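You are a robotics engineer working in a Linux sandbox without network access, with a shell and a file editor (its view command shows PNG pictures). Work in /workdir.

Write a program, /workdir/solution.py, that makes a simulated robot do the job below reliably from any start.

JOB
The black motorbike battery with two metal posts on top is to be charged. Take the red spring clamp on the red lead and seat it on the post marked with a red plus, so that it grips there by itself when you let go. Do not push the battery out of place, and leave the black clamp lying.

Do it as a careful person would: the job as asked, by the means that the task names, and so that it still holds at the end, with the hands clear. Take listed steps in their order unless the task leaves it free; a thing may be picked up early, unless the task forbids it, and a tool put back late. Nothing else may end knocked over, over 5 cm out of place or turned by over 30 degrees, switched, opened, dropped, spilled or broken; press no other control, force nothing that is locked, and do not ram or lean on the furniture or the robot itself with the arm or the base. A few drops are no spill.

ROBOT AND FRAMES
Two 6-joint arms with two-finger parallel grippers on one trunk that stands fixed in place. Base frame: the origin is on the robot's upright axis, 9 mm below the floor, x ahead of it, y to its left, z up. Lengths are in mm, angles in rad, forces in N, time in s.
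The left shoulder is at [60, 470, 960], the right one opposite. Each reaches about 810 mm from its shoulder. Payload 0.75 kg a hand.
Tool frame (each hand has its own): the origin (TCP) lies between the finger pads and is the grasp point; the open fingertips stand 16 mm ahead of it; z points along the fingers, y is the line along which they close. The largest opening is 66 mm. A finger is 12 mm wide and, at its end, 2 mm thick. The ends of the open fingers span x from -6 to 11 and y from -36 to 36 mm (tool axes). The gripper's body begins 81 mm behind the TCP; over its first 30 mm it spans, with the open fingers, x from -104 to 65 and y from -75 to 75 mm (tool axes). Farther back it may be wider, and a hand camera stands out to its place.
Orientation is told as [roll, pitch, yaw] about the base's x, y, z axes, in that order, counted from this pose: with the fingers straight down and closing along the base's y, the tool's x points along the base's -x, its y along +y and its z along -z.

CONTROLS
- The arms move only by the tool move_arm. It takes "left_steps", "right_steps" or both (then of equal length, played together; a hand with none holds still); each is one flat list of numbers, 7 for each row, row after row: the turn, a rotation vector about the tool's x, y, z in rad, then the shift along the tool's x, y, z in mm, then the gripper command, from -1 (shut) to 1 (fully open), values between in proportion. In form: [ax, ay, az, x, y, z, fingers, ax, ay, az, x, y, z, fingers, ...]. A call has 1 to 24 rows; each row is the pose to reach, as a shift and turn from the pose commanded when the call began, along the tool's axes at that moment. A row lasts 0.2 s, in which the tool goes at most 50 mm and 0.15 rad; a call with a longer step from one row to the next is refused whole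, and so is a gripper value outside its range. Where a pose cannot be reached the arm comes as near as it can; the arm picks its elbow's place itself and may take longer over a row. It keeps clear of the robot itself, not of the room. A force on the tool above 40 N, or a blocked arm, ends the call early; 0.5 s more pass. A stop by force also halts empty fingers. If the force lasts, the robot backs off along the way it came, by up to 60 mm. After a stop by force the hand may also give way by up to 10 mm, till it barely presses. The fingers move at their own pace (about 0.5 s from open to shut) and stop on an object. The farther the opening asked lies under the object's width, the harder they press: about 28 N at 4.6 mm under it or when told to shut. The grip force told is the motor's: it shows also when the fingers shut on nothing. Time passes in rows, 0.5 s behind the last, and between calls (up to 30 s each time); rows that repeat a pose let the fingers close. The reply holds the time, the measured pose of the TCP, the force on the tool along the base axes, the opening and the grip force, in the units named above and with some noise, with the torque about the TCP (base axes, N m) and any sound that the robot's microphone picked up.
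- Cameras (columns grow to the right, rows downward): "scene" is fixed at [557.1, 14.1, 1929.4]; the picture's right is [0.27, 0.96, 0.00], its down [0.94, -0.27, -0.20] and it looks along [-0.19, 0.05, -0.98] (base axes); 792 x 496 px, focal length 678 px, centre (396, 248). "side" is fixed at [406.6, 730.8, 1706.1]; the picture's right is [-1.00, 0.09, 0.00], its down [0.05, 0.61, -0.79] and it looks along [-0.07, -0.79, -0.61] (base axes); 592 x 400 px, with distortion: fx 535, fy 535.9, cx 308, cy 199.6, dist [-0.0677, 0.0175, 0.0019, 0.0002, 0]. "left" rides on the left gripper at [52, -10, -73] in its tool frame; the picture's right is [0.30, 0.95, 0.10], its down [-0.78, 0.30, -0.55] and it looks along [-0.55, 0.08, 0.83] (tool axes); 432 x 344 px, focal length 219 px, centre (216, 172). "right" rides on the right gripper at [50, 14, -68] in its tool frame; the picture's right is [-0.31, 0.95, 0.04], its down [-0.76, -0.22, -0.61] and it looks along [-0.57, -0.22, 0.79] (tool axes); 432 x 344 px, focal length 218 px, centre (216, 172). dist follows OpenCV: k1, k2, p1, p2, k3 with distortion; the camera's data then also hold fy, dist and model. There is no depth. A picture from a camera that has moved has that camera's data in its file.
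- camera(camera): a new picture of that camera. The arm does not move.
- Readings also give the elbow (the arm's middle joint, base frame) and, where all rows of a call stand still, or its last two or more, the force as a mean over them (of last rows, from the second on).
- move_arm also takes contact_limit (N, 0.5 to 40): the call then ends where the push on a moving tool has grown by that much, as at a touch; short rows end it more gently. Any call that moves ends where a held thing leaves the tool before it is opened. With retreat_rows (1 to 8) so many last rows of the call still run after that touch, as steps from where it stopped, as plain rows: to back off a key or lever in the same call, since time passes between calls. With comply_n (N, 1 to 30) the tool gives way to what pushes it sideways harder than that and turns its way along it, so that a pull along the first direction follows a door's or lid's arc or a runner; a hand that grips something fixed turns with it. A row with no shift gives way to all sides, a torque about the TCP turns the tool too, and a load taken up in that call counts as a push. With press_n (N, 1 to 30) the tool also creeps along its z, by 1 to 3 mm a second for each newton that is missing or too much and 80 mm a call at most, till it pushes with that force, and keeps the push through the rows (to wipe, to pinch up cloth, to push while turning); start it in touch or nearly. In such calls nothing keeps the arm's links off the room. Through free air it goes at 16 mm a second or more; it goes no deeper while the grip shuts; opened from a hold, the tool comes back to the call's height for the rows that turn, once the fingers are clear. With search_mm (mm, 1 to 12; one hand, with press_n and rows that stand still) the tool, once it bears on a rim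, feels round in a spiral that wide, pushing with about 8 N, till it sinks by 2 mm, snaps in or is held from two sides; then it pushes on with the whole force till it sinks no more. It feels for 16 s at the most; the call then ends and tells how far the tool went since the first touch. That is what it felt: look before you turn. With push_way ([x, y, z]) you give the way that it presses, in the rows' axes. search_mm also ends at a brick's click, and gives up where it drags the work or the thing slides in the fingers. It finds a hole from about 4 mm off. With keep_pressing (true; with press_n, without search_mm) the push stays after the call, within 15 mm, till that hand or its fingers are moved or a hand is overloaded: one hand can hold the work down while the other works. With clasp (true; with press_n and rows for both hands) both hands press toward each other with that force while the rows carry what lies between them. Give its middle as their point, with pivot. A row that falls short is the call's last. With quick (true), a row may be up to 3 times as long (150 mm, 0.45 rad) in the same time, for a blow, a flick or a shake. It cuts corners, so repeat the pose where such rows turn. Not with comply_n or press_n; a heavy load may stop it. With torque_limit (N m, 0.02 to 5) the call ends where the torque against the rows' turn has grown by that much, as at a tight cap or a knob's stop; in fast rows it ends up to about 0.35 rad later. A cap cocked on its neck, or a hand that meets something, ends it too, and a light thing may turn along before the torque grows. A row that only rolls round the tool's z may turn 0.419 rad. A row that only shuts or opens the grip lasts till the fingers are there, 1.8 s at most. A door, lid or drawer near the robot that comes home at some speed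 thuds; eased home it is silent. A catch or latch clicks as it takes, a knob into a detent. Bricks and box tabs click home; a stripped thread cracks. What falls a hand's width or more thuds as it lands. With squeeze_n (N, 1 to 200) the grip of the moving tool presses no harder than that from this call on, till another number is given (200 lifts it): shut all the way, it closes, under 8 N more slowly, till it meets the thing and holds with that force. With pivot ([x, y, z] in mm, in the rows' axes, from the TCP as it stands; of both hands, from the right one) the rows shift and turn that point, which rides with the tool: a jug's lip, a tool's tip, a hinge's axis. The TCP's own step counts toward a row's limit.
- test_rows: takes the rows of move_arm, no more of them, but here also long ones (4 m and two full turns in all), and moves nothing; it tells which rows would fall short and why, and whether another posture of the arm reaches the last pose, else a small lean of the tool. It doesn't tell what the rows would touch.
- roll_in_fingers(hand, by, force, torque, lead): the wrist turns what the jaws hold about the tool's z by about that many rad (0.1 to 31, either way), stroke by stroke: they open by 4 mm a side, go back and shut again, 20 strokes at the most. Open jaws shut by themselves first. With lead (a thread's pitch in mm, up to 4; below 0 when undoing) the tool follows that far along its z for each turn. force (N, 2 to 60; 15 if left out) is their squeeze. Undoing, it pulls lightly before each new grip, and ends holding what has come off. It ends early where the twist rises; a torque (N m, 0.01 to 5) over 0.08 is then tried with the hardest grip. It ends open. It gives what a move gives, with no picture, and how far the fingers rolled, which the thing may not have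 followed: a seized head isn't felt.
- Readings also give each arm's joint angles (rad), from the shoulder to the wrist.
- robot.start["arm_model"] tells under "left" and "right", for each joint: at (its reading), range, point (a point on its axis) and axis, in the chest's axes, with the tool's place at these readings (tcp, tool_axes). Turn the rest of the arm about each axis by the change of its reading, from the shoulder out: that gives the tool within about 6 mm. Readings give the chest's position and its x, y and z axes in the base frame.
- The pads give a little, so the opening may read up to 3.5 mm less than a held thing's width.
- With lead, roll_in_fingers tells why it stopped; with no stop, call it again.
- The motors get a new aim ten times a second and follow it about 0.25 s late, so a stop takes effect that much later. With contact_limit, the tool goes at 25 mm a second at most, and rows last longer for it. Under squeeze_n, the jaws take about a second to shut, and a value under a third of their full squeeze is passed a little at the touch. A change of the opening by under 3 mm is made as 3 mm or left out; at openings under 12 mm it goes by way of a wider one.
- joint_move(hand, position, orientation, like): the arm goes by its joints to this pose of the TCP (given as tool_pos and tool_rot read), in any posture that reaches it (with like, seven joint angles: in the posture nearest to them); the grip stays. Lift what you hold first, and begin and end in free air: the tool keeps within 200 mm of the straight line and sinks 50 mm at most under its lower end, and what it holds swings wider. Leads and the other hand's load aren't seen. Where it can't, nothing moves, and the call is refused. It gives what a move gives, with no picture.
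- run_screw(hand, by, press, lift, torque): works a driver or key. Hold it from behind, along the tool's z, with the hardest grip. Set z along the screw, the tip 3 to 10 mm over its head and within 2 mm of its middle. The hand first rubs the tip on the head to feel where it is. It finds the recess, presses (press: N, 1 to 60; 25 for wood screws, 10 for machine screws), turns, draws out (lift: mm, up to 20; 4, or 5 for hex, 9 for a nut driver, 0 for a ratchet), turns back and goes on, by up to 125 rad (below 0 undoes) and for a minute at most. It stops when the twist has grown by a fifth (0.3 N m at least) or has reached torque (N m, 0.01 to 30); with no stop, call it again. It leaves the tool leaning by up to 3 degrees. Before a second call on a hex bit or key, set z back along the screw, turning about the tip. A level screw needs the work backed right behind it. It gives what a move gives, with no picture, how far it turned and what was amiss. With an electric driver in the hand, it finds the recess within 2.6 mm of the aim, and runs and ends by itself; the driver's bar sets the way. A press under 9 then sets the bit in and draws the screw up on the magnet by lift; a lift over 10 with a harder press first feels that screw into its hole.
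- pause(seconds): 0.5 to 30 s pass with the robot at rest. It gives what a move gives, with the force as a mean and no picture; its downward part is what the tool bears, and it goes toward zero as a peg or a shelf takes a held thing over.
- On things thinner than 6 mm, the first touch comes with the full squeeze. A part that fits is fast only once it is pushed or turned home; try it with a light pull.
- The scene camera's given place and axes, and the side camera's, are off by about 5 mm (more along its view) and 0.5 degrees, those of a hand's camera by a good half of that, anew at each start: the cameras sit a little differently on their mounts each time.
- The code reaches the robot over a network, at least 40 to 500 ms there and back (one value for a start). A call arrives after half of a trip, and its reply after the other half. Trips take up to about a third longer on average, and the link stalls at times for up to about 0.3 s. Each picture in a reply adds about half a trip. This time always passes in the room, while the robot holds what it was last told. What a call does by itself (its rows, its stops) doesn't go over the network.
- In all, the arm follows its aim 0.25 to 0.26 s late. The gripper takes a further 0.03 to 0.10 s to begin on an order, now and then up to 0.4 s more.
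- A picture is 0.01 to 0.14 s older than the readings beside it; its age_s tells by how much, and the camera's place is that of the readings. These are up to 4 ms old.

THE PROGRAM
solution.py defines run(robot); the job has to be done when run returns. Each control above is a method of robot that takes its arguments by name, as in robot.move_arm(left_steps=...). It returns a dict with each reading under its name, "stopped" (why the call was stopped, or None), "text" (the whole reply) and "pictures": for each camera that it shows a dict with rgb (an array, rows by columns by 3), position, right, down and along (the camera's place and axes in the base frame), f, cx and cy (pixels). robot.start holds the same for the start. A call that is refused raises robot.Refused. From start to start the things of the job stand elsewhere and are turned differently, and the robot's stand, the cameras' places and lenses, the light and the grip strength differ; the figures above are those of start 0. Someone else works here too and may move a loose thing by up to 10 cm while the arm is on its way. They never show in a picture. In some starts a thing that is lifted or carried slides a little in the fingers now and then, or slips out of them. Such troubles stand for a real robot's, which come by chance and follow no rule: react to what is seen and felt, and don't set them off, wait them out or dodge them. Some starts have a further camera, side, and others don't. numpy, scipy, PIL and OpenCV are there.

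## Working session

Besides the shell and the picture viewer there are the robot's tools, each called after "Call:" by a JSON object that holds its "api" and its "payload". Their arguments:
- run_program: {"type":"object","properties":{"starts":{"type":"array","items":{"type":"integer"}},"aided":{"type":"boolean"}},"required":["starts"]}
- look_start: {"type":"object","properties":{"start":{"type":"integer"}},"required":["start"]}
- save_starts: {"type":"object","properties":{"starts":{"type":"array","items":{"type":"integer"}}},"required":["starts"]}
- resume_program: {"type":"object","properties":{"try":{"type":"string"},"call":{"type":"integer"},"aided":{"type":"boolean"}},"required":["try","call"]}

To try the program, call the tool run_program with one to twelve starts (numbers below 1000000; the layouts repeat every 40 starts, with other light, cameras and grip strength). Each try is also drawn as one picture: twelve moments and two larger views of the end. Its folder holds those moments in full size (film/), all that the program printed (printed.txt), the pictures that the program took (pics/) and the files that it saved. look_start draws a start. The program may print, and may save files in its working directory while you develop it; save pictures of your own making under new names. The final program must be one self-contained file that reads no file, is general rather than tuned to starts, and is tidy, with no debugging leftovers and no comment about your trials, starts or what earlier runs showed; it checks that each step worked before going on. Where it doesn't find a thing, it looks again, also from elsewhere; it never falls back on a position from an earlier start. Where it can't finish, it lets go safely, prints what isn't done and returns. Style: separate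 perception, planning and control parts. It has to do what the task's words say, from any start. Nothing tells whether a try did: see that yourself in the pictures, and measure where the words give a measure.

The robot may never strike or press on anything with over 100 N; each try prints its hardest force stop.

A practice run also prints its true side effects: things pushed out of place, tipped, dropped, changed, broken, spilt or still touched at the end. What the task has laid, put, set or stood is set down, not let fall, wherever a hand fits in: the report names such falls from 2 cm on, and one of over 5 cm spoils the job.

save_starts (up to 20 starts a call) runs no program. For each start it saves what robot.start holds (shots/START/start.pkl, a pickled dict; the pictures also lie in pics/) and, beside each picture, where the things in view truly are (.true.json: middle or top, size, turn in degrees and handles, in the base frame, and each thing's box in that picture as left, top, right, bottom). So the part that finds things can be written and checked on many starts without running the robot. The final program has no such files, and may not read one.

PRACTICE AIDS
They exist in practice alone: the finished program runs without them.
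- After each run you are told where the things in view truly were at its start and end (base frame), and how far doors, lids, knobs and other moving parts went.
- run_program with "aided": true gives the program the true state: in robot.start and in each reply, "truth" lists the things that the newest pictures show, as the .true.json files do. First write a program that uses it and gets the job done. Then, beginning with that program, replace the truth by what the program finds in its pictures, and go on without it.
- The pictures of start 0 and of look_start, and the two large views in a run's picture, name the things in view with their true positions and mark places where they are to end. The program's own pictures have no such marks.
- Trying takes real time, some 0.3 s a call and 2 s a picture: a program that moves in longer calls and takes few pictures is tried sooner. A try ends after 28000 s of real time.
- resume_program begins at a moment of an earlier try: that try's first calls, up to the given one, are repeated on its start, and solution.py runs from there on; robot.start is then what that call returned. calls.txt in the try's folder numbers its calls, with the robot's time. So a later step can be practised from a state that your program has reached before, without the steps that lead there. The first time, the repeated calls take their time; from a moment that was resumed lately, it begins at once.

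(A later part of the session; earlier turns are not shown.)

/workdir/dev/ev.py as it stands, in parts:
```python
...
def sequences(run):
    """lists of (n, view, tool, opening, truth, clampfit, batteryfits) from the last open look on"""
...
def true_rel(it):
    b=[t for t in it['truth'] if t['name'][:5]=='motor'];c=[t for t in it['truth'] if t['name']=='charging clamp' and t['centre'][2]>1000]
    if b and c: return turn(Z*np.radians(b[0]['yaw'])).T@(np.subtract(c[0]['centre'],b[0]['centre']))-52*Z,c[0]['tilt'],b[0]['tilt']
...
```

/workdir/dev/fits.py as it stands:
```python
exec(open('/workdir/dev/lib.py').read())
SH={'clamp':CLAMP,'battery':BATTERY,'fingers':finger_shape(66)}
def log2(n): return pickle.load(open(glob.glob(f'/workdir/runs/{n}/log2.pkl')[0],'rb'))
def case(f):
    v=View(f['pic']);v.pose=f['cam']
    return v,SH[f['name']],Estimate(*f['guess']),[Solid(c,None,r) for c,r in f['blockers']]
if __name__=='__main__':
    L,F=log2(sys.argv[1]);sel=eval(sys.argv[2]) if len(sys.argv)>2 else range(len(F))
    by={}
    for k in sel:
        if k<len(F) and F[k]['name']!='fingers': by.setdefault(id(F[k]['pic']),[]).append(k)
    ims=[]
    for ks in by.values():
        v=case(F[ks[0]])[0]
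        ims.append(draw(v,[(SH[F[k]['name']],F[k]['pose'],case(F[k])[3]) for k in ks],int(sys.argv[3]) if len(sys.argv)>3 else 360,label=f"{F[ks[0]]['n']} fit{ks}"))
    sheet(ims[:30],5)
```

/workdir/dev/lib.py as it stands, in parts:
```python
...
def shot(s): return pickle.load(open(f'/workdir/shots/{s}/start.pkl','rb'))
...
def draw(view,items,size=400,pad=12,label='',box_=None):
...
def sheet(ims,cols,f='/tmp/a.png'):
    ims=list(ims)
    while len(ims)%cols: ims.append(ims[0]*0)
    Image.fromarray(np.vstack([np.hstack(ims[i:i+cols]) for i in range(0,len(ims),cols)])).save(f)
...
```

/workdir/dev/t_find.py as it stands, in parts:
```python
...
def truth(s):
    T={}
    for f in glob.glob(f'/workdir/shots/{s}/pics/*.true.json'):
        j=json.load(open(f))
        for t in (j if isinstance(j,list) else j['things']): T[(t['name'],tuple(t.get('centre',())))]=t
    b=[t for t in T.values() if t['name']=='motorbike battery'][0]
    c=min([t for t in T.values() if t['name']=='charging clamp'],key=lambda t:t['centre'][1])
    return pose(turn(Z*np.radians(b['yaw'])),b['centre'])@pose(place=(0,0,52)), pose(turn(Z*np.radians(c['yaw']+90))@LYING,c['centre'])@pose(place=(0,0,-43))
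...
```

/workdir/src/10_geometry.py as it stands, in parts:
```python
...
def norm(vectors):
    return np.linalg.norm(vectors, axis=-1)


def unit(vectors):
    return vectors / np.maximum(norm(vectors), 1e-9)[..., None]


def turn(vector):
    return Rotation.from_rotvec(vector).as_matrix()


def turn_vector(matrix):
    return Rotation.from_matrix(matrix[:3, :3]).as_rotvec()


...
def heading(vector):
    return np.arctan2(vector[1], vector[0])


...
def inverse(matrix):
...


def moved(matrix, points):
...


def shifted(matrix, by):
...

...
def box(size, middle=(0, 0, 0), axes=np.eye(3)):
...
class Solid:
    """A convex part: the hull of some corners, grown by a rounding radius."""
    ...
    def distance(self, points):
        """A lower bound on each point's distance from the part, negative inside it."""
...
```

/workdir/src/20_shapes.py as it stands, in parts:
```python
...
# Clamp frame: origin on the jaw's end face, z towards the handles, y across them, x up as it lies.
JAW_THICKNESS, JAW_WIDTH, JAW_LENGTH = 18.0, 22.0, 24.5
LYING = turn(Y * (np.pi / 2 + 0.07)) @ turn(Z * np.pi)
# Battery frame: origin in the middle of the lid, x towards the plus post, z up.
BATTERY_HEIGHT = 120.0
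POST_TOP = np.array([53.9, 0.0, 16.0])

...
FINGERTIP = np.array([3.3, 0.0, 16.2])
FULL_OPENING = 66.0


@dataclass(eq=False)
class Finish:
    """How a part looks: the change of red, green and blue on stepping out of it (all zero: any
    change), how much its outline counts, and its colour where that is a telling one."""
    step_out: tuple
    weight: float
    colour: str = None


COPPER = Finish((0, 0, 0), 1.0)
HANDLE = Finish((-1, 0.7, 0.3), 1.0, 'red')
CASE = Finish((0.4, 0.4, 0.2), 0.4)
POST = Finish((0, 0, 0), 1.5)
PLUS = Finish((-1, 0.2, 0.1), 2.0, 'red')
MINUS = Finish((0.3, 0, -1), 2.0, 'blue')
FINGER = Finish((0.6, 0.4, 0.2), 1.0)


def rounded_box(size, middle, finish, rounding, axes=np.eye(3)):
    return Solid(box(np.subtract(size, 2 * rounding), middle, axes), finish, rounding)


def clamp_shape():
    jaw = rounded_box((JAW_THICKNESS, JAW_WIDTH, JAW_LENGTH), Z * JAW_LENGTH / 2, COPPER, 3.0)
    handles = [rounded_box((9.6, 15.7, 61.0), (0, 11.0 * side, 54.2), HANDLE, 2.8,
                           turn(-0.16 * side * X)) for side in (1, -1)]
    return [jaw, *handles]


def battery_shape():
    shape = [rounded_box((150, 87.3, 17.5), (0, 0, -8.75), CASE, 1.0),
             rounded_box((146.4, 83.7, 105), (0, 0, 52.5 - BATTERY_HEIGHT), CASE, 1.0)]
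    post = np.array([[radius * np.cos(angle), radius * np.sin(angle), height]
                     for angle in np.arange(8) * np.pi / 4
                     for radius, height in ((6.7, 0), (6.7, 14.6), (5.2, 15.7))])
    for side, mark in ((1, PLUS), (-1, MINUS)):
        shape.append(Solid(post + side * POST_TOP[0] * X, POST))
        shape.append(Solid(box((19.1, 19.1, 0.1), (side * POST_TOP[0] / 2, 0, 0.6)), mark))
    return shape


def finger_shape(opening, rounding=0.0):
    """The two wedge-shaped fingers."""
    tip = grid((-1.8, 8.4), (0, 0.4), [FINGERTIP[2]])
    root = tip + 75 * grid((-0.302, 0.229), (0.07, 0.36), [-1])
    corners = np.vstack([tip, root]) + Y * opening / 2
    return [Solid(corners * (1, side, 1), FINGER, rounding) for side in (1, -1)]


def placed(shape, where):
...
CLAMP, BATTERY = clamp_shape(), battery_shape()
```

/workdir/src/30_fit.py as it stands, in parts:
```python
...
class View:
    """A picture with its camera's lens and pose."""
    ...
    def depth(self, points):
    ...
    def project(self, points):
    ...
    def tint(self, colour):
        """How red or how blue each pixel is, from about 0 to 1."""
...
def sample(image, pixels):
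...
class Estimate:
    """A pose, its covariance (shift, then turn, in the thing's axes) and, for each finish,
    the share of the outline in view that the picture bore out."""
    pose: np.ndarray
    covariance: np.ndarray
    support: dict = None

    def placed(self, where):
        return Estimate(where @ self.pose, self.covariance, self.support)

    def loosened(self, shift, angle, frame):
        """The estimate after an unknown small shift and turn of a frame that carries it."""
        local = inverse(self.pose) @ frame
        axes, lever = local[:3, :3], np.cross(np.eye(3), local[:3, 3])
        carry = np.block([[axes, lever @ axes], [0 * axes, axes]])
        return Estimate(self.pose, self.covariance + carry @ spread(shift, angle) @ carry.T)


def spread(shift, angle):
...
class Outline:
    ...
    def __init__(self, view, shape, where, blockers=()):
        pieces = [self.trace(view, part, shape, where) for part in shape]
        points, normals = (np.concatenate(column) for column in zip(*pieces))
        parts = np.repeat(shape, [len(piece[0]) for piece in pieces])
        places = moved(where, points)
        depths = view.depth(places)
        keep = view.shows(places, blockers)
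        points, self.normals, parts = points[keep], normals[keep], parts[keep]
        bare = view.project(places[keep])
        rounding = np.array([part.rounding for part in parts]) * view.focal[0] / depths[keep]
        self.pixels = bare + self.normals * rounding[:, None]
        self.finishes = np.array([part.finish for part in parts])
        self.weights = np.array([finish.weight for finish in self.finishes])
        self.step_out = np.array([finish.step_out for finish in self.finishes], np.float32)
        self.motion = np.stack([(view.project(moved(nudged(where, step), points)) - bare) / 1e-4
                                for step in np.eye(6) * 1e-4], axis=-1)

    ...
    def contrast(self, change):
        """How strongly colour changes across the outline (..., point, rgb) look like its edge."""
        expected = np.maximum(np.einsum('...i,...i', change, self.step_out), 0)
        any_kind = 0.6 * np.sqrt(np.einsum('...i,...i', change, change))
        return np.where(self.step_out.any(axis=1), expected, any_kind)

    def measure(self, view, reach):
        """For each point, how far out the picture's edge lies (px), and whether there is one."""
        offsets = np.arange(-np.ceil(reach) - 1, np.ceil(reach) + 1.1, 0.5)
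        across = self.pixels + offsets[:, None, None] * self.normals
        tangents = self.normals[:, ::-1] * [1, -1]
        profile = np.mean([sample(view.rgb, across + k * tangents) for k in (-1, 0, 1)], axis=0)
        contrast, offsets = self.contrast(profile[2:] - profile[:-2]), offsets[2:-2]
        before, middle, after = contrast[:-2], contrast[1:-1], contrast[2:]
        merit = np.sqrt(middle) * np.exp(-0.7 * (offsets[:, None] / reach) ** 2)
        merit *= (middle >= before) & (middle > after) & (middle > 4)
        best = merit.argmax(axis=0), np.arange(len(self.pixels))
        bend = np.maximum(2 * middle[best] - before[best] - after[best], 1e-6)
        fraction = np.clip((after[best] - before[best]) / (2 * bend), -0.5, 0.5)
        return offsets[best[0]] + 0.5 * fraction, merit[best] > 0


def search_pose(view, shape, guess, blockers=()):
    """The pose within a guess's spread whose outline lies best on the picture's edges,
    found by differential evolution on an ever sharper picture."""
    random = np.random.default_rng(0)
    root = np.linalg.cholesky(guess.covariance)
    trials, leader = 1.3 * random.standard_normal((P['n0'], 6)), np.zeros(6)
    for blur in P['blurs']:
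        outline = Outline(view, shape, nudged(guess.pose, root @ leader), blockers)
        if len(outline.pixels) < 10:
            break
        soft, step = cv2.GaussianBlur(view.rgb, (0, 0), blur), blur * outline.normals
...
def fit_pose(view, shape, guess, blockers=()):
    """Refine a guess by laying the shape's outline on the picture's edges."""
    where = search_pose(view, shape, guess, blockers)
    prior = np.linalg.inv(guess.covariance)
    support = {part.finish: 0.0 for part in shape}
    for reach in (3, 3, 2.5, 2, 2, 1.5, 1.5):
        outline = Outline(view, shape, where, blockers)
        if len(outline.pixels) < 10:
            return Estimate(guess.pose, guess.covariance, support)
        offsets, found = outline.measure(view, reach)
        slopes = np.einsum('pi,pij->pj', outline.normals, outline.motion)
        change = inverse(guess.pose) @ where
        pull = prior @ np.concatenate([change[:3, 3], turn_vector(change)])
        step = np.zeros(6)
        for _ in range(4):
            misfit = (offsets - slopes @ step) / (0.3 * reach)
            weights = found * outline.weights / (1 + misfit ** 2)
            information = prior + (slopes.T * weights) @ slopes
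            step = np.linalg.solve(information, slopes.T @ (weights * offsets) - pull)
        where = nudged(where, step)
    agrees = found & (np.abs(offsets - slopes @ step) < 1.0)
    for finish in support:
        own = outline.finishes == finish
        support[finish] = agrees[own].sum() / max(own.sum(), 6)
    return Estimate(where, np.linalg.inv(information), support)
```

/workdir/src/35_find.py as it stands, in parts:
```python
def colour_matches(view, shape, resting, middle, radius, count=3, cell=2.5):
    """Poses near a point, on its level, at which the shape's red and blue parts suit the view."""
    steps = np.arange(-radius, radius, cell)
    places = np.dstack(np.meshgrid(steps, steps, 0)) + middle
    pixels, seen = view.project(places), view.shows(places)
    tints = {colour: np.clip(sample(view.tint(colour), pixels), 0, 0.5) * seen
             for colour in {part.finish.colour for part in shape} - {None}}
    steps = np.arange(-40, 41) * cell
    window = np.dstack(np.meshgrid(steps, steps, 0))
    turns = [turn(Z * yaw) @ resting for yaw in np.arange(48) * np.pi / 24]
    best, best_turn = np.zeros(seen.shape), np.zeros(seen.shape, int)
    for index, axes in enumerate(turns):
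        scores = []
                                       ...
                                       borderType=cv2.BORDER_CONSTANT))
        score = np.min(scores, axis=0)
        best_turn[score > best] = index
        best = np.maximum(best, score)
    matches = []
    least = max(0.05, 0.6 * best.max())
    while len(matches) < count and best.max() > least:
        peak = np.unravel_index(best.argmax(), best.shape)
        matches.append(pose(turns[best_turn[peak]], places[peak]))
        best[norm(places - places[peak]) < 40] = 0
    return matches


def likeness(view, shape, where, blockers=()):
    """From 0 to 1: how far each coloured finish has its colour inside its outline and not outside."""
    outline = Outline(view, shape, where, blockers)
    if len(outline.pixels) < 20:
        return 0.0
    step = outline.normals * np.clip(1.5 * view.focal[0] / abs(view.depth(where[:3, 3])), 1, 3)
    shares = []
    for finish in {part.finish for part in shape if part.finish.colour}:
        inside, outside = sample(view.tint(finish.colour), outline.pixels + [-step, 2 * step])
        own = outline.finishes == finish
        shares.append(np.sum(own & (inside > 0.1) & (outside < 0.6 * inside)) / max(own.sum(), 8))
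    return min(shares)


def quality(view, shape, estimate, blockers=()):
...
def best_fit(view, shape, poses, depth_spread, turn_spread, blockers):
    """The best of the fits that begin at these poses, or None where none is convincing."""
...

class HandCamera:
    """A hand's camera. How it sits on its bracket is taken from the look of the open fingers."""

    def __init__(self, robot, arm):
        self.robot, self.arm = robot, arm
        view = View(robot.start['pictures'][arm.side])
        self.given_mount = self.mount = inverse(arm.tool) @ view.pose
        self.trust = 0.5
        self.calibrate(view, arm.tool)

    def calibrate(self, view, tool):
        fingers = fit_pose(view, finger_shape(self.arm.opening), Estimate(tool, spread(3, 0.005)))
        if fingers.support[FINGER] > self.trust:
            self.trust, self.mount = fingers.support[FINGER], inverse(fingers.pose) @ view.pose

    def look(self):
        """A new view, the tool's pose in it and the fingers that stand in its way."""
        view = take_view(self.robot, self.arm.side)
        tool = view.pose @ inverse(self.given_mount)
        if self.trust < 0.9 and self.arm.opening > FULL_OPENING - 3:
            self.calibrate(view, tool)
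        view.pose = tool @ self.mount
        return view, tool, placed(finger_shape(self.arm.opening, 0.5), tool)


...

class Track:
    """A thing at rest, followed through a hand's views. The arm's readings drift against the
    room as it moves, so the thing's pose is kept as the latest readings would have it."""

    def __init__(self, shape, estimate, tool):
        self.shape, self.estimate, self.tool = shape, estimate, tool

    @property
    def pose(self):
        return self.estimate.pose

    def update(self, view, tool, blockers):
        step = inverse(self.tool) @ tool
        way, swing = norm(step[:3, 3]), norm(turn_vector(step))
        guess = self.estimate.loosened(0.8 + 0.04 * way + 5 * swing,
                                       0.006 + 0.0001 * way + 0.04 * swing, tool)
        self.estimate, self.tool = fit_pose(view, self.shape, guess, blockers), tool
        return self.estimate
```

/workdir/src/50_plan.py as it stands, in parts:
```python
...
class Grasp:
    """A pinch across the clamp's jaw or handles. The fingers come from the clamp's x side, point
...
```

View /tmp/a.png

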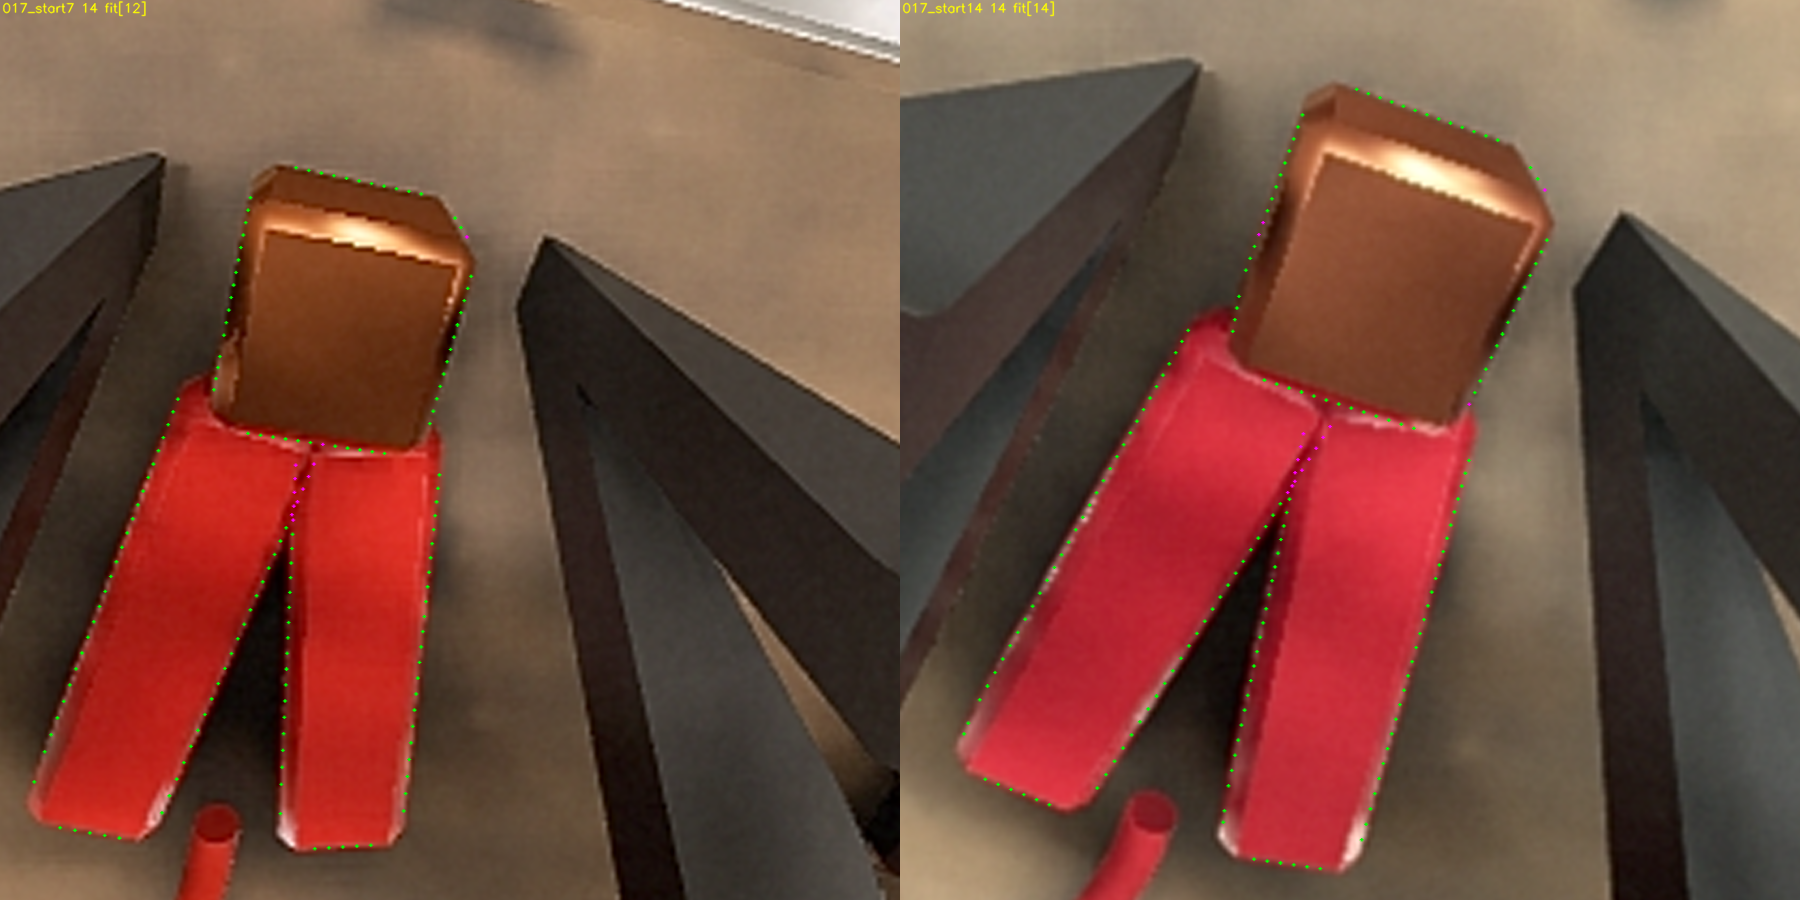

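```bash
cd /workdir && python - <<'E'
s=open('src/20_shapes.py').read()
a=s.index("@dataclass(eq=False)");b=s.index("def finger_shape")
s=s[:a]+'''@dataclass(eq=False)
class Finish:
    """How a part looks: how much its outline counts, the usual change of red, green and blue on
    stepping out of it, how much any other change counts, and its colour if that is a telling one."""
    weight: float
    step_out: tuple = (0, 0, 0)
    any_change: float = 0.0
    colour: str = None


COPPER = Finish(1.0, any_change=0.6)
FACE = Finish(1.0, any_change=0.6)
HANDLE = Finish(1.0, (-1, 0.7, 0.3), colour='red')
CASE = Finish(0.7, (0.4, 0.4, 0.2), any_change=0.25)
POST = Finish(1.5, any_change=0.6)
PLUS = Finish(2.0, (-1, 0.2, 0.1), colour='red')
MINUS = Finish(2.0, (0.3, 0, -1), colour='blue')
FINGER = Finish(1.0, (0.6, 0.4, 0.2))


def bevelled_box(size, middle, finish, bevel, axes=np.eye(3)):
    sizes = np.subtract(size, 2 * bevel * (1 - np.eye(3)))
    return Solid(np.vstack([box(each, middle, axes) for each in sizes]), finish)


def clamp_shape():
    jaw = bevelled_box((JAW_THICKNESS, JAW_WIDTH, JAW_LENGTH), Z * JAW_LENGTH / 2, COPPER, 2.0)
    face = Solid(box((0.02, JAW_WIDTH - 4, JAW_LENGTH - 4), (JAW_THICKNESS / 2 + 0.05, 0, JAW_LENGTH / 2)), FACE)
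    handles = [bevelled_box((9.6, 15.7, 61.0), (0, 11.0 * side, 54.2), HANDLE, 2.0,
                            turn(-0.16 * side * X)) for side in (1, -1)]
    return [jaw, face, *handles]


def battery_shape():
    shape = [bevelled_box((151, 88, 17.5), (0, 0, -8.75), CASE, 1.2),
             bevelled_box((147.4, 84.5, 106), (0, 0, 53 - BATTERY_HEIGHT), CASE, 1.2)]
    post = np.array([[radius * np.cos(angle), radius * np.sin(angle), height]
                     for angle in np.arange(8) * np.pi / 4
                     for radius, height in ((6.95, 0), (6.95, POST_TOP[2] - 0.9), (6.05, POST_TOP[2]))])
    for side, mark in ((1, PLUS), (-1, MINUS)):
        shape.append(Solid(post + side * POST_TOP[0] * X, POST))
        shape.append(Solid(box((18.3, 18.3, 0.1), (side * POST_TOP[0] / 2, 0, 0.6)), mark))
    return shape


'''+s[b:]
s=s.replace("BATTERY_HEIGHT = 120.0","BATTERY_HEIGHT = 121.0").replace("[53.9, 0.0, 16.0]","[53.8, 0.0, 15.0]")
open('src/20_shapes.py','w').write(s)
s=open('src/30_fit.py').read()
s=s.replace("""        depths = view.depth(places)
""","").replace("""        bare = view.project(places[keep])
        rounding = np.array([part.rounding for part in parts]) * view.focal[0] / depths[keep]
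        self.pixels = bare + self.normals * rounding[:, None]
""","""        self.pixels = view.project(places[keep])
""").replace("points)) - bare) / 1e-4","points)) - self.pixels) / 1e-4")
s=s.replace("""        self.step_out = np.array([finish.step_out for finish in self.finishes], np.float32)
""","""        self.step_out = np.array([finish.step_out for finish in self.finishes], np.float32)
        self.any_change = np.array([finish.any_change for finish in self.finishes], np.float32)
""")
a=s.index("        expected = np.maximum(");b=s.index("    def measure")
s=s[:a]+"""        return np.maximum(np.einsum('...i,...i', change, self.step_out),
                          np.sqrt(np.einsum('...i,...i', change, change)) * self.any_change)

"""+s[b:]
open('src/30_fit.py','w').write(s)
E
cat > dev/cal_c3.py <<'E'
__name__='x';exec(open('/workdir/dev/ev.py').read())
names='T W L b ht hw hl hy hz ha hb'.split()
def make(p,x=None):
    T,W,L,b,ht,hw,hl,hy,hz,ha,hb=p
    return [bevelled_box((T,W,L),Z*L/2,COPPER,b),Solid(box((.02,W-2*b,L-2*b),(T/2+.05,0,L/2)),FACE),*[bevelled_box((ht,hw,hl),(0,hy*s,hz),HANDLE,hb,turn(-ha*s*X)) for s in(1,-1)]]
p0=[18,22,24.5,2,9.6,15.7,61,11,54.2,.16,2];sig=[.1,.03,1,.5,1,1,.3,1,1,.02,.5]
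cases=[];its=[]
for run in sys.argv[1:]:
    for seq in sequences(run):
        for it in seq[:1]+seq[1:8:2]:
            v,_,g,bl=case(it['c'][0]);pre=it['tool']@inverse(seq[0]['tool'])@seq[0]['c'][0]['pose']
            cases.append((v,Estimate(it['c'][0]['pose'],spread(3,.07)),bl,None));its.append(it)
p,W=calibrate(make,p0,sig,cases,8)
p,W=calibrate(make,p,sig,cases,8)
print(dict(zip(names,p.round(2).tolist())))
for it,C in zip(its,W):
    H=inverse(C)@it['tool'];print(it['run'] if it['gap']>30 else '          ',it['n'],moved(H,FINGERTIP).round(1),turn_vector(H@inverse(Grasp(True,0).pose)))
E
python dev/cal_c3.py 015_start2 015_start3 016_start2 017_start5 017_start7 017_start14
```

```text
params [18.118, 22.001, 24.131, 1.896, 9.464, 15.936, 61.269, 10.958, 54.41, 0.161, 2.036] 
 +- [0.091, 0.029, 0.049, 0.022, 0.327, 0.055, 0.235, 0.033, 0.17, 0.001, 0.09] median res 0.29 inl 0.85
params [18.219, 22.01, 23.913, 1.933, 9.111, 16.01, 61.434, 10.964, 54.421, 0.161, 2.083] 
 +- [0.091, 0.029, 0.047, 0.021, 0.324, 0.055, 0.234, 0.032, 0.165, 0.001, 0.088] median res 0.24 inl 0.87
{'T': 18.22, 'W': 22.01, 'L': 23.91, 'b': 1.93, 'ht': 9.11, 'hw': 16.01, 'hl': 61.43, 'hy': 10.96, 'hz': 54.42, 'ha': 0.16, 'hb': 2.08}
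015_start2 11 [-8.   1.6  5.7] [-0.01 -0.22 -0.  ]
           13 [-8.9  0.1  5.4] [-0.04 -0.22 -0.  ]
           17 [-8.3  0.2  5.4] [-0.02 -0.19 -0.  ]
           21 [-9.1 -0.7  5.9] [-0.05 -0.17 -0.06]
           26 [-12.4  -2.5   9.3] [-0.05 -0.17  0.01]
015_start2 73 [-8.  -0.6  7.9] [ 0.   -0.15 -0.01]
           75 [-8.4 -0.2  7.4] [-0.02 -0.15  0.  ]
           79 [-9.  -0.1  7.7] [-0.02 -0.14  0.01]
015_start3 12 [-5.8  0.4  5.8] [-0.   -0.23 -0.01]
           14 [-6.6  0.5  5.9] [-0.   -0.22 -0.03]
015_start3 28 [-6.1  0.5  5.9] [-0.   -0.23 -0.02]
           30 [-7.6  0.3  6.1] [-0.   -0.22 -0.03]
           34 [-6.5  0.5  6. ] [-0.   -0.19 -0.01]
           38 [-5.1  1.2  7.6] [ 0.01 -0.22 -0.04]
           45 [-6.7 -0.1  9.9] [ 0.02 -0.24  0.02]
016_start2 11 [-8.2  0.7  5.6] [-0.01 -0.22 -0.  ]
           13 [-8.7  0.2  5.5] [-0.01 -0.22 -0.  ]
016_start2 29 [-2.2  0.2  6.2] [-0.02 -0.22 -0.19]
           31 [-4.4  0.3  5. ] [-0.01 -0.26 -0.04]
           35 [-3.8  0.3  5.4] [-0.01 -0.14 -0.01]
           39 [-4.2 -0.1  8.3] [-0.   -0.04  0.03]
017_start5 11 [-7.5  1.1  6.5] [-0.01 -0.23 -0.02]
           13 [-7.7  0.2  6.2] [-0.03 -0.23 -0.01]
           17 [-7.7  0.3  6.2] [-0.03 -0.23 -0.02]
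017_start5 30 [-5.1  0.   5.2] [ 0.01 -0.4   0.  ]
           32 [-5.4  0.1  5.1] [ 0.01 -0.41  0.  ]
           37 [-5.4  0.1  5.1] [-0.01 -0.4  -0.  ]
           41 [-5.1  0.2  5. ] [-0.  -0.4 -0. ]
017_start7 14 [-8.8 -0.7  6.4] [-0.01 -0.21 -0.01]
           16 [-9.6  0.1  6. ] [ 0.02 -0.21  0.  ]
           20 [-9.   0.3  5.8] [ 0.01 -0.21 -0.02]
           24 [-9.3  0.1  5.9] [ 0.01 -0.2  -0.  ]
017_start14 14 [-8.2  0.1  7. ] [-0.   -0.21 -0.01]
           16 [-9.1  0.1  6.8] [ 0.02 -0.21 -0.01]
           20 [-8.4  0.7  6.6] [ 0.01 -0.21 -0.04]
           24 [-8.5 -0.5  6.6] [-0.01 -0.2  -0.06]
```

```bash
cd /workdir && python - <<'E'
s=open('src/20_shapes.py').read()
s=s.replace("18.0, 22.0, 24.5","18.0, 22.0, 24.0").replace("(9.6, 15.7, 61.0), (0, 11.0 * side, 54.2)","(9.0, 16.0, 61.3), (0, 11.0 * side, 54.4)")
open('src/20_shapes.py','w').write(s)
s=open('src/35_find.py').read()
s=s.replace("class Track:",'''def pinched(held, slide, pivot):
    """A guess at the clamp's pose in the tool frame. The shut fingers centre it and square it
    up, but it may have slid and pivoted between them."""
    along = unit(held[:3, 2] * (1, 0, 1))
    across = np.sign(held[1, 1]) * Y
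    where = pose(np.array([np.cross(across, along), across, along]).T, held[:3, 3] * (1, 0, 1))
    return Estimate(where, spread(0.3, 0.015)).loosened((slide, 0, slide), pivot * Y, pose(place=PAD))


class Track:''')
open('src/35_find.py','w').write(s)
s=open('src/20_shapes.py').read()
s=s.replace("FULL_OPENING = 66.0","PAD = np.array([3.0, 0.0, 7.0])\nFULL_OPENING = 66.0")
open('src/20_shapes.py','w').write(s)
E
cat > dev/t_held.py <<'E'
__name__='x';exec(open('/workdir/dev/ev.py').read())
for run in sys.argv[1:]:
    for seq in sequences(run):
        it=seq[0];v,_,g,bl=case(it['c'][0]);H=inverse(it['tool'])@fit_pose(v,CLAMP,g,bl).pose
        f=lambda H:'%.1f,%.1f,%.2f'%(*moved(inverse(H),FINGERTIP)[::2],-turn_vector(inverse(H)@inverse(Grasp(True,0).pose))[1])
        row=[f(H)];tr=None;errs=[]
        for k,it in enumerate(seq[1:11]):
            v,_,g,bl=case(it['c'][0]);e=fit_pose(v,CLAMP,pinched(H,*((2.5,.08) if k<3 else (1.5,.05))).placed(it['tool']),bl)
            H=inverse(it['tool'])@e.pose;row.append(f(H)+' q%.1f'%quality(v,CLAMP,e,bl))
            if it['b'] and true_rel(it):
                bl=bl+placed(CLAMP,e.pose)
                if tr is None: tr=Track(BATTERY,fit_pose(v,BATTERY,Estimate(it['b'][0]['pose'],spread(4,.04)),bl),it['tool'])
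                else: tr.update(v,it['tool'],bl)
                B=tr.pose;C=e.pose;err=turn(Z*heading((inverse(B)@C)[:3,0])).T@(moved(inverse(B)@C,43*Z)-true_rel(it)[0]+Z)
                if (inverse(B)@v.pose)[2,3]>2: errs.append(f"h{(inverse(B)@v.pose)[2,3]:.0f} {err.round(1).tolist()} q{quality(v,BATTERY,tr.estimate,bl):.1f}")
        print(run,' | '.join(row))
        if errs: print('        ',*errs)
E
python dev/t_held.py 015_start2 015_start3 016_start2 017_start5 017_start7 017_start14
```

```text
015_start2 -8.1,5.8,0.22 | -8.8,5.4,0.22 q0.9 | -8.5,5.6,0.19 q0.8 | -8.6,5.6,0.19 q0.8 | -8.7,5.5,0.18 q0.9 | -8.8,5.6,0.18 q0.9 | -8.9,5.7,0.18 q0.8 | -9.0,5.7,0.18 q0.8 | -9.0,5.7,0.18 q0.8 | -9.1,5.6,0.12 q0.8 | -9.0,5.5,0.12 q0.7
         h111 [-1.3, 0.0, -1.1] q0.9 h60 [-1.7, -0.6, -1.1] q0.9 h22 [-0.8, -0.7, -0.3] q0.8 h4 [-2.0, -7.2, -0.2] q0.4
015_start2 -8.2,8.0,0.15 | -8.8,7.6,0.14 q0.8 | -8.9,7.5,0.15 q0.8 | -9.6,8.0,0.13 q0.8
         h73 [146.0, 42.3, -25.8] q0.5
015_start3 -5.9,5.8,0.23 | -6.9,6.0,0.23 q0.8
015_start3 -6.1,5.9,0.23 | -7.3,6.0,0.23 q0.8 | -6.8,6.0,0.22 q0.8 | -7.2,6.3,0.19 q0.8 | -7.2,6.3,0.18 q0.8 | -6.9,8.3,0.21 q0.8 | -5.9,7.8,0.22 q0.7 | -6.8,8.2,0.21 q0.8 | -7.2,11.2,0.23 q0.7 | -4.5,9.1,0.24 q0.8
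         h126 [-2.0, 0.8, -2.6] q1.0 h59 [-2.7, 0.9, -1.7] q0.9 h21 [-0.4, 0.5, -2.5] q0.9 h4 [0.6, 0.9, -2.0] q0.4 h5 [-1.0, 0.0, -0.1] q0.6
016_start2 -8.3,5.6,0.22 | -8.9,5.6,0.22 q0.9
016_start2 -2.3,6.2,0.22 | -4.6,5.1,0.26 q0.9 | -4.3,5.7,0.13 q0.8 | -4.4,5.6,0.13 q0.9 | -4.2,6.3,0.07 q0.9 | -4.5,8.5,0.03 q0.8 | -4.5,8.5,0.03 q0.8
         h129 [-1.5, -1.3, -2.9] q1.0 h68 [-1.8, 0.1, -1.3] q0.9 h25 [-0.1, 0.8, -0.4] q0.6 h10 [0.2, 0.4, -0.4] q0.3
017_start5 -7.6,6.5,0.23 | -7.9,6.3,0.23 q0.9 | -7.9,6.3,0.23 q0.8 | -7.9,6.3,0.23 q0.8
017_start5 -5.4,5.3,0.40 | -5.9,5.2,0.40 q0.9 | -5.9,5.2,0.40 q0.9 | -5.7,5.2,0.40 q0.9 | -5.6,5.2,0.40 q0.9 | -5.9,5.2,0.40 q0.9 | -6.0,5.3,0.40 q0.9
         h126 [-4.5, -4.9, -1.0] q1.0 h67 [-2.9, -4.0, -1.3] q0.3 h35 [-1.6, -4.4, -1.8] q0.3 h23 [-1.3, -3.9, -1.5] q0.3
017_start7 -8.5,6.3,0.21 | -9.7,6.1,0.21 q0.9 | -9.4,6.0,0.21 q0.8 | -9.4,6.0,0.21 q0.8 | -9.5,6.0,0.20 q0.8 | -9.5,6.0,0.20 q0.8 | -9.5,6.0,0.20 q0.8
         h129 [1.0, 2.9, -0.3] q0.9 h64 [0.3, 1.1, -0.0] q0.9 h32 [0.2, 0.3, 0.1] q0.3 h17 [0.8, 0.2, -0.7] q0.3
017_start14 -8.1,7.0,0.21 | -8.9,6.8,0.21 q0.9 | -9.0,6.9,0.21 q0.8 | -8.9,6.8,0.21 q0.8 | -9.1,6.9,0.20 q0.8 | -9.0,6.8,0.21 q0.8 | -8.9,6.8,0.21 q0.8
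         h117 [-0.5, -0.3, -1.8] q0.9 h59 [-0.3, -0.1, -1.4] q0.9 h29 [0.5, -0.1, -1.0] q0.8 h15 [0.3, -0.2, -0.8] q0.8
```

```bash
cd /workdir && cat > /tmp/r.py <<'E'
__name__='x';exec(open('/workdir/dev/ev.py').read())
seq=sequences('015_start3')[1];ims=[]
it=seq[0];v,_,g,bl=case(it['c'][0]);H=inverse(it['tool'])@fit_pose(v,CLAMP,g,bl).pose
for k,it in enumerate(seq[1:11]):
    v,_,g,bl=case(it['c'][0]);e=fit_pose(v,CLAMP,pinched(H,*((2.5,.08) if k<3 else (1.5,.05))).placed(it['tool']),bl);H=inverse(it['tool'])@e.pose
    if k in (3,4,6,7): ims.append(draw(v,[(CLAMP,e.pose,bl)],800,label=str(it['n']),box_=(225,235,110))[:,170:630]);print(it['n'],list(e.support.values()))
sheet(ims,4)
E
python /tmp/r.py >/dev/null
```

```text
(no output)
```

View /tmp/a.png

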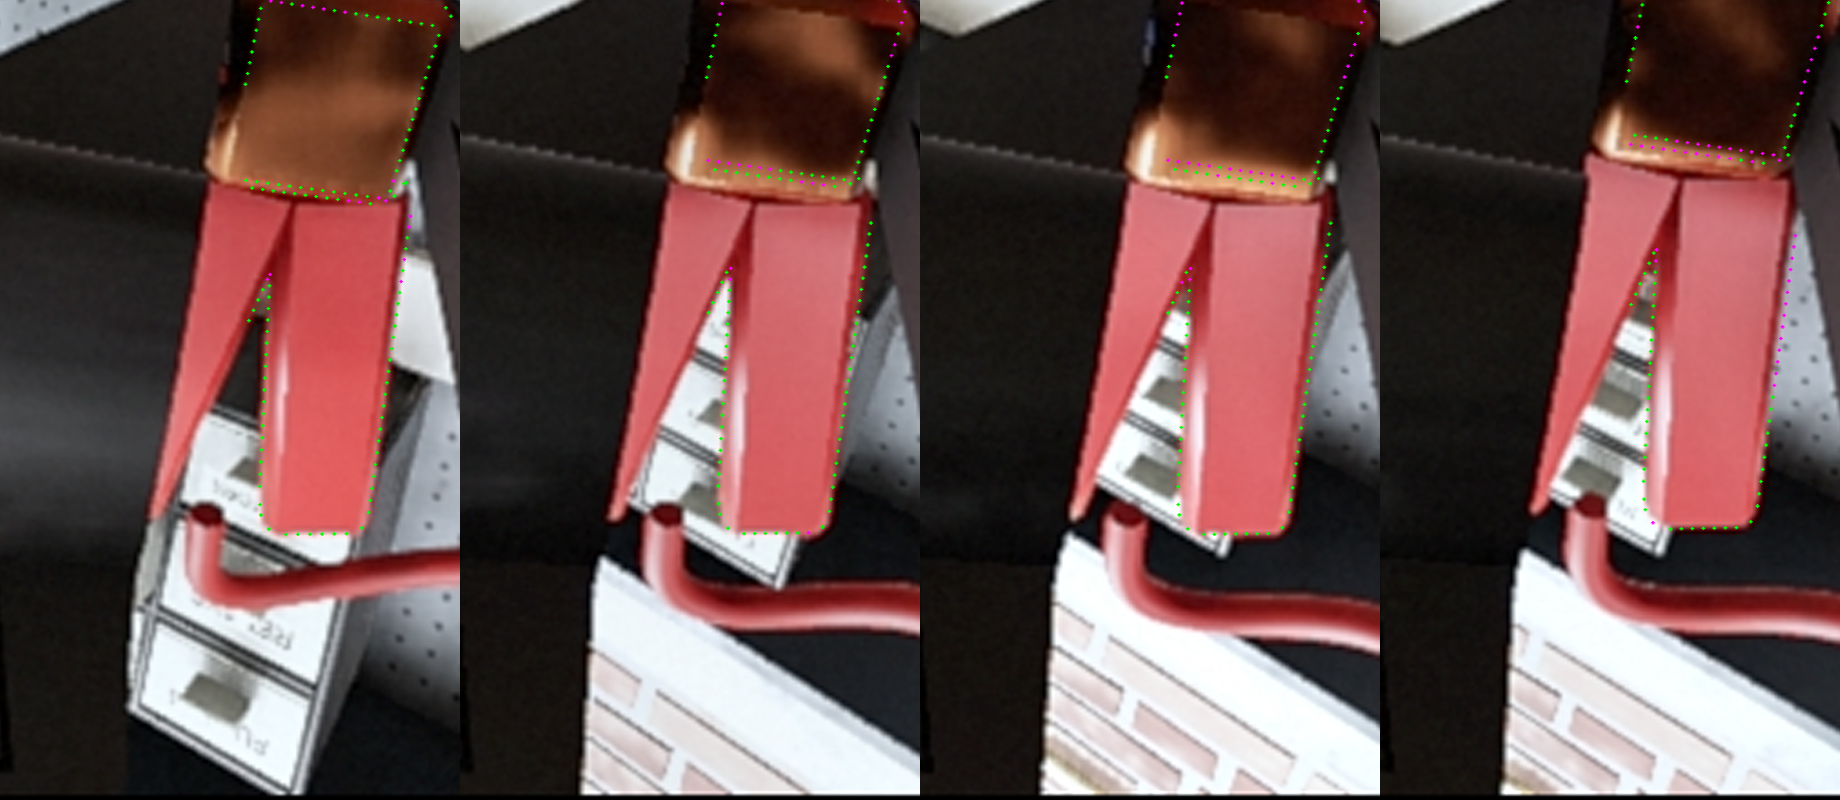

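```bash
cd /workdir && python - <<'E'
s=open('src/30_fit.py').read()
s=s.replace("""    support = {part.finish: 0.0 for part in shape}
""","").replace("            return Estimate(guess.pose, guess.covariance, support)","            return Estimate(guess.pose, guess.covariance)")
a=s.index("    for finish in support:")
s=s[:a]+"""    return Estimate(where, np.linalg.inv(information), outline.quality(view, agrees))


"""
s=s.replace('''    """A pose, its covariance (shift, then turn, in the thing's axes) and, for each finish,
    the share of the outline in view that the picture bore out."""''','''    """A pose, its covariance (shift, then turn, in the thing's axes) and how well a picture
    bore it out, from 0 to 1."""''').replace("    support: dict = None","    quality: float = 0.0").replace("self.covariance, self.support)","self.covariance, self.quality)")
s=s.replace("""        self.finishes = np""","""        self.pixels_per_mm = view.focal[0] / view.depth(places[keep])
        self.finishes = np""")
s=s.replace('''

def search_pose''','''
    def quality(self, view, agrees):
        """From 0 to 1: how far the finishes in view have their edges and their colours."""
        step = self.normals * np.clip(1.5 * self.pixels_per_mm, 1, 2)[:, None]
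        edges, colours = [], []
        for finish in set(self.finishes):
            own = self.finishes == finish
            if own.sum() >= 6:
                edges.append(agrees[own].mean())
                if finish.colour:
                    inside, outside = sample(view.tint(finish.colour), self.pixels + [-step, 2 * step])
                    colours.append(np.mean(((inside > 0.1) & (outside < 0.6 * inside))[own]))
        self.parts = edges, colours
        if not edges:
            return 0.0
        return (np.mean(edges) + min(colours or edges)) / 2


def search_pose''')
open('src/30_fit.py','w').write(s)

s=open('src/35_find.py').read()
s=s.replace('''def colour_matches(view, shape, resting, middle, radius, count=3, cell=2.5):
    """Poses near a point, on its level, at which the shape's red and blue parts suit the view."""
    steps = np.arange(-radius, radius, cell)
    places = np.dstack(np.meshgrid(steps, steps, 0)) + middle
''','''def colour_matches(view, shape, resting, plane, radius, count=3, cell=2.5):
    """Poses on a frame's xy plane at which the shape's red and blue parts suit the view."""
    steps = np.arange(-radius, radius, cell)
    places = moved(plane, np.dstack(np.meshgrid(steps, steps, 0)))
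''').replace("pose(turns[best_turn[peak]], places[peak])","pose(plane[:3, :3] @ turns[best_turn[peak]], places[peak])")
a=s.index("def likeness");b=s.index("class HandCamera")
s=s[:a]+'''def best_fit(view, shape, guesses, blockers):
    """The best of the fits that begin at these guesses, or None where none is convincing."""
    fits = [fit_pose(view, shape, guess, blockers) for guess in guesses]
    return max((fit for fit in fits if fit.quality > CONVINCING), key=lambda fit: fit.quality, default=None)


def sighted(view, where, depth_spread, turn_spread):
    """A guess that is surer of its place in the picture than of its distance."""
    sight = np.append(unit(moved(inverse(where), view.pose[:3, 3])) * depth_spread, 0 * X)
    return Estimate(where, spread(2.5, turn_spread) + np.outer(sight, sight))


def find_battery(view, plane, radius, slant=0.02, blockers=()):
    """Look for the battery with its lid about in a plane; the view may be off by slant."""
    depth_spread = 0.035 * norm(plane[:3, 3] - view.pose[:3, 3]) + 100 * slant
    guesses = [sighted(view, where, depth_spread, (slant, slant, 0.06))
               for where in colour_matches(view, BATTERY, np.eye(3), plane, radius)]
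    return best_fit(view, BATTERY, guesses, blockers)


def find_clamp(view, plane, radius, blockers=()):
    """Look for the red clamp lying about in a plane."""
    guesses = [sighted(view, where, 12, 0.06) for where in colour_matches(view, CLAMP, LYING, plane, radius)]
    return best_fit(view, CLAMP, guesses, blockers)


'''+s[b:]
s=s.replace("fingers.support[FINGER]","fingers.quality")
open('src/35_find.py','w').write(s)
E
cat > dev/t_find3.py <<'E'
__name__='x';exec(open('t_find.py').read())
CONVINCING=0
_f=fit_pose;ALL=[]
def fit_pose(*a): ALL.append(_f(*a));return ALL[-1]
t=time.time()
for s in range(20):
    d=shot(s);B,C=truth(s);B=shifted(B,Z);row=[]
    for cam in('scene','side'):
        if cam not in d['pictures']: continue
        v=View(d['pictures'][cam])
        for f,T in((lambda:find_battery(v,pose(place=(450,0,1000)),850),B),(lambda:find_clamp(v,pose(place=B[:3,3]-112*Z),600),C)):
            ALL.clear();f();ok=[e for e in ALL if norm(e.pose[:3,3]-T[:3,3])<45 and norm(turn_vector(inverse(T)@e.pose))<.4]
            row.append((f"{ok[0].quality:.2f} {(ok[0].pose-T)[:3,3].round().astype(int).tolist()}" if ok else '--')+f" ({max([e.quality for e in ALL if not any(e is o for o in ok)],default=0):.2f})")
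    print(s,' | '.join(row))
print(time.time()-t)
E
cd dev; python t_find3.py
```

```text
0 0.97 [1, 6, -10] (0.00) | 0.87 [7, 5, -5] (0.41) | 0.84 [3, -5, -6] (0.00) | 0.81 [4, -1, -2] (0.37)
1 0.92 [0, 4, 8] (0.00) | 0.89 [0, 0, -3] (0.42) | 0.62 [8, -1, 1] (0.00) | 0.81 [6, -3, -2] (0.39)
2 0.90 [-11, 5, 5] (0.00) | 0.87 [-10, 4, -4] (0.32) | 0.92 [0, -5, 7] (0.45) | 0.84 [-4, -2, -2] (0.44)
3 0.99 [-1, -6, 2] (0.00) | 0.70 [3, -5, -5] (0.31) | 0.85 [0, -2, 1] (0.00) | 0.76 [0, -2, -1] (0.54)
4 0.96 [3, 0, 12] (0.00) | 0.92 [7, 0, 1] (0.30) | 0.97 [6, 4, 2] (0.00) | 0.86 [6, 3, 0] (0.49)
5 0.98 [-8, -16, -5] (0.00) | 0.92 [-6, -19, -3] (0.25) | 0.94 [-3, 12, -1] (0.57) | -- (0.44)
6 0.96 [0, 3, 2] (0.00) | 0.86 [2, 4, -3] (0.44) | 0.95 [8, 8, 4] (0.00) | 0.87 [6, 6, -2] (0.30)
7 0.92 [-1, 3, 10] (0.00) | 0.68 [-3, 0, -7] (0.30) | 0.90 [0, 7, 7] (0.00) | 0.82 [-3, -2, -6] (0.49)
8 0.93 [-7, -2, 4] (0.00) | 0.90 [-5, 0, -2] (0.41) | 0.96 [7, -3, -5] (0.21) | 0.87 [5, -1, -1] (0.53)
9 0.88 [-5, -9, 7] (0.00) | 0.90 [-4, -6, -5] (0.35) | 0.73 [-5, -6, -8] (0.00) | 0.82 [0, 2, 1] (0.47)
10 0.96 [12, 1, 2] (0.00) | 0.94 [16, 1, -4] (0.37) | 0.95 [7, 5, 1] (0.00) | 0.84 [7, 5, -1] (0.45)
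11 0.91 [0, -5, -1] (0.38) | 0.89 [1, -6, -2] (0.40) | 0.79 [1, 0, -5] (0.25) | -- (0.32)
12 0.91 [7, 0, 7] (0.00) | 0.84 [6, -4, 1] (0.36) | 0.87 [2, -13, -4] (0.00) | -- (0.33)
13 0.97 [-1, -2, 5] (0.00) | 0.88 [-2, -3, -6] (0.45) | 0.95 [0, 2, 1] (0.00) | 0.86 [0, -3, -3] (0.39)
14 0.86 [5, -1, -4] (0.47) | 0.84 [6, 0, -5] (0.38) | 0.82 [-4, 2, -1] (0.00) | 0.78 [-2, 0, -7] (0.45)
15 0.95 [-3, 2, -1] (0.00) | 0.87 [0, 3, -1] (0.33) | 0.97 [5, 7, 6] (0.00) | 0.88 [3, 3, -1] (0.36)
16 0.99 [0, -7, 5] (0.00) | 0.90 [3, -7, -7] (0.46) | 0.89 [-3, 0, 4] (0.00) | 0.80 [-2, -6, -4] (0.45)
17 0.96 [-9, 6, 11] (0.00) | 0.93 [-6, 6, 1] (0.38) | 0.60 [7, 9, 14] (0.00) | 0.83 [3, -4, -4] (0.31)
18 0.92 [3, 7, 4] (0.00) | 0.88 [3, 6, -1] (0.25) | 0.97 [-1, -2, 0] (0.00) | 0.84 [-2, -3, -2] (0.36)
19 0.90 [-5, 2, 9] (0.00) | 0.89 [0, 2, 1] (0.40) | 0.99 [-9, 3, 7] (0.00) | 0.80 [-13, -1, 0] (0.49)
73.24247193336487
```

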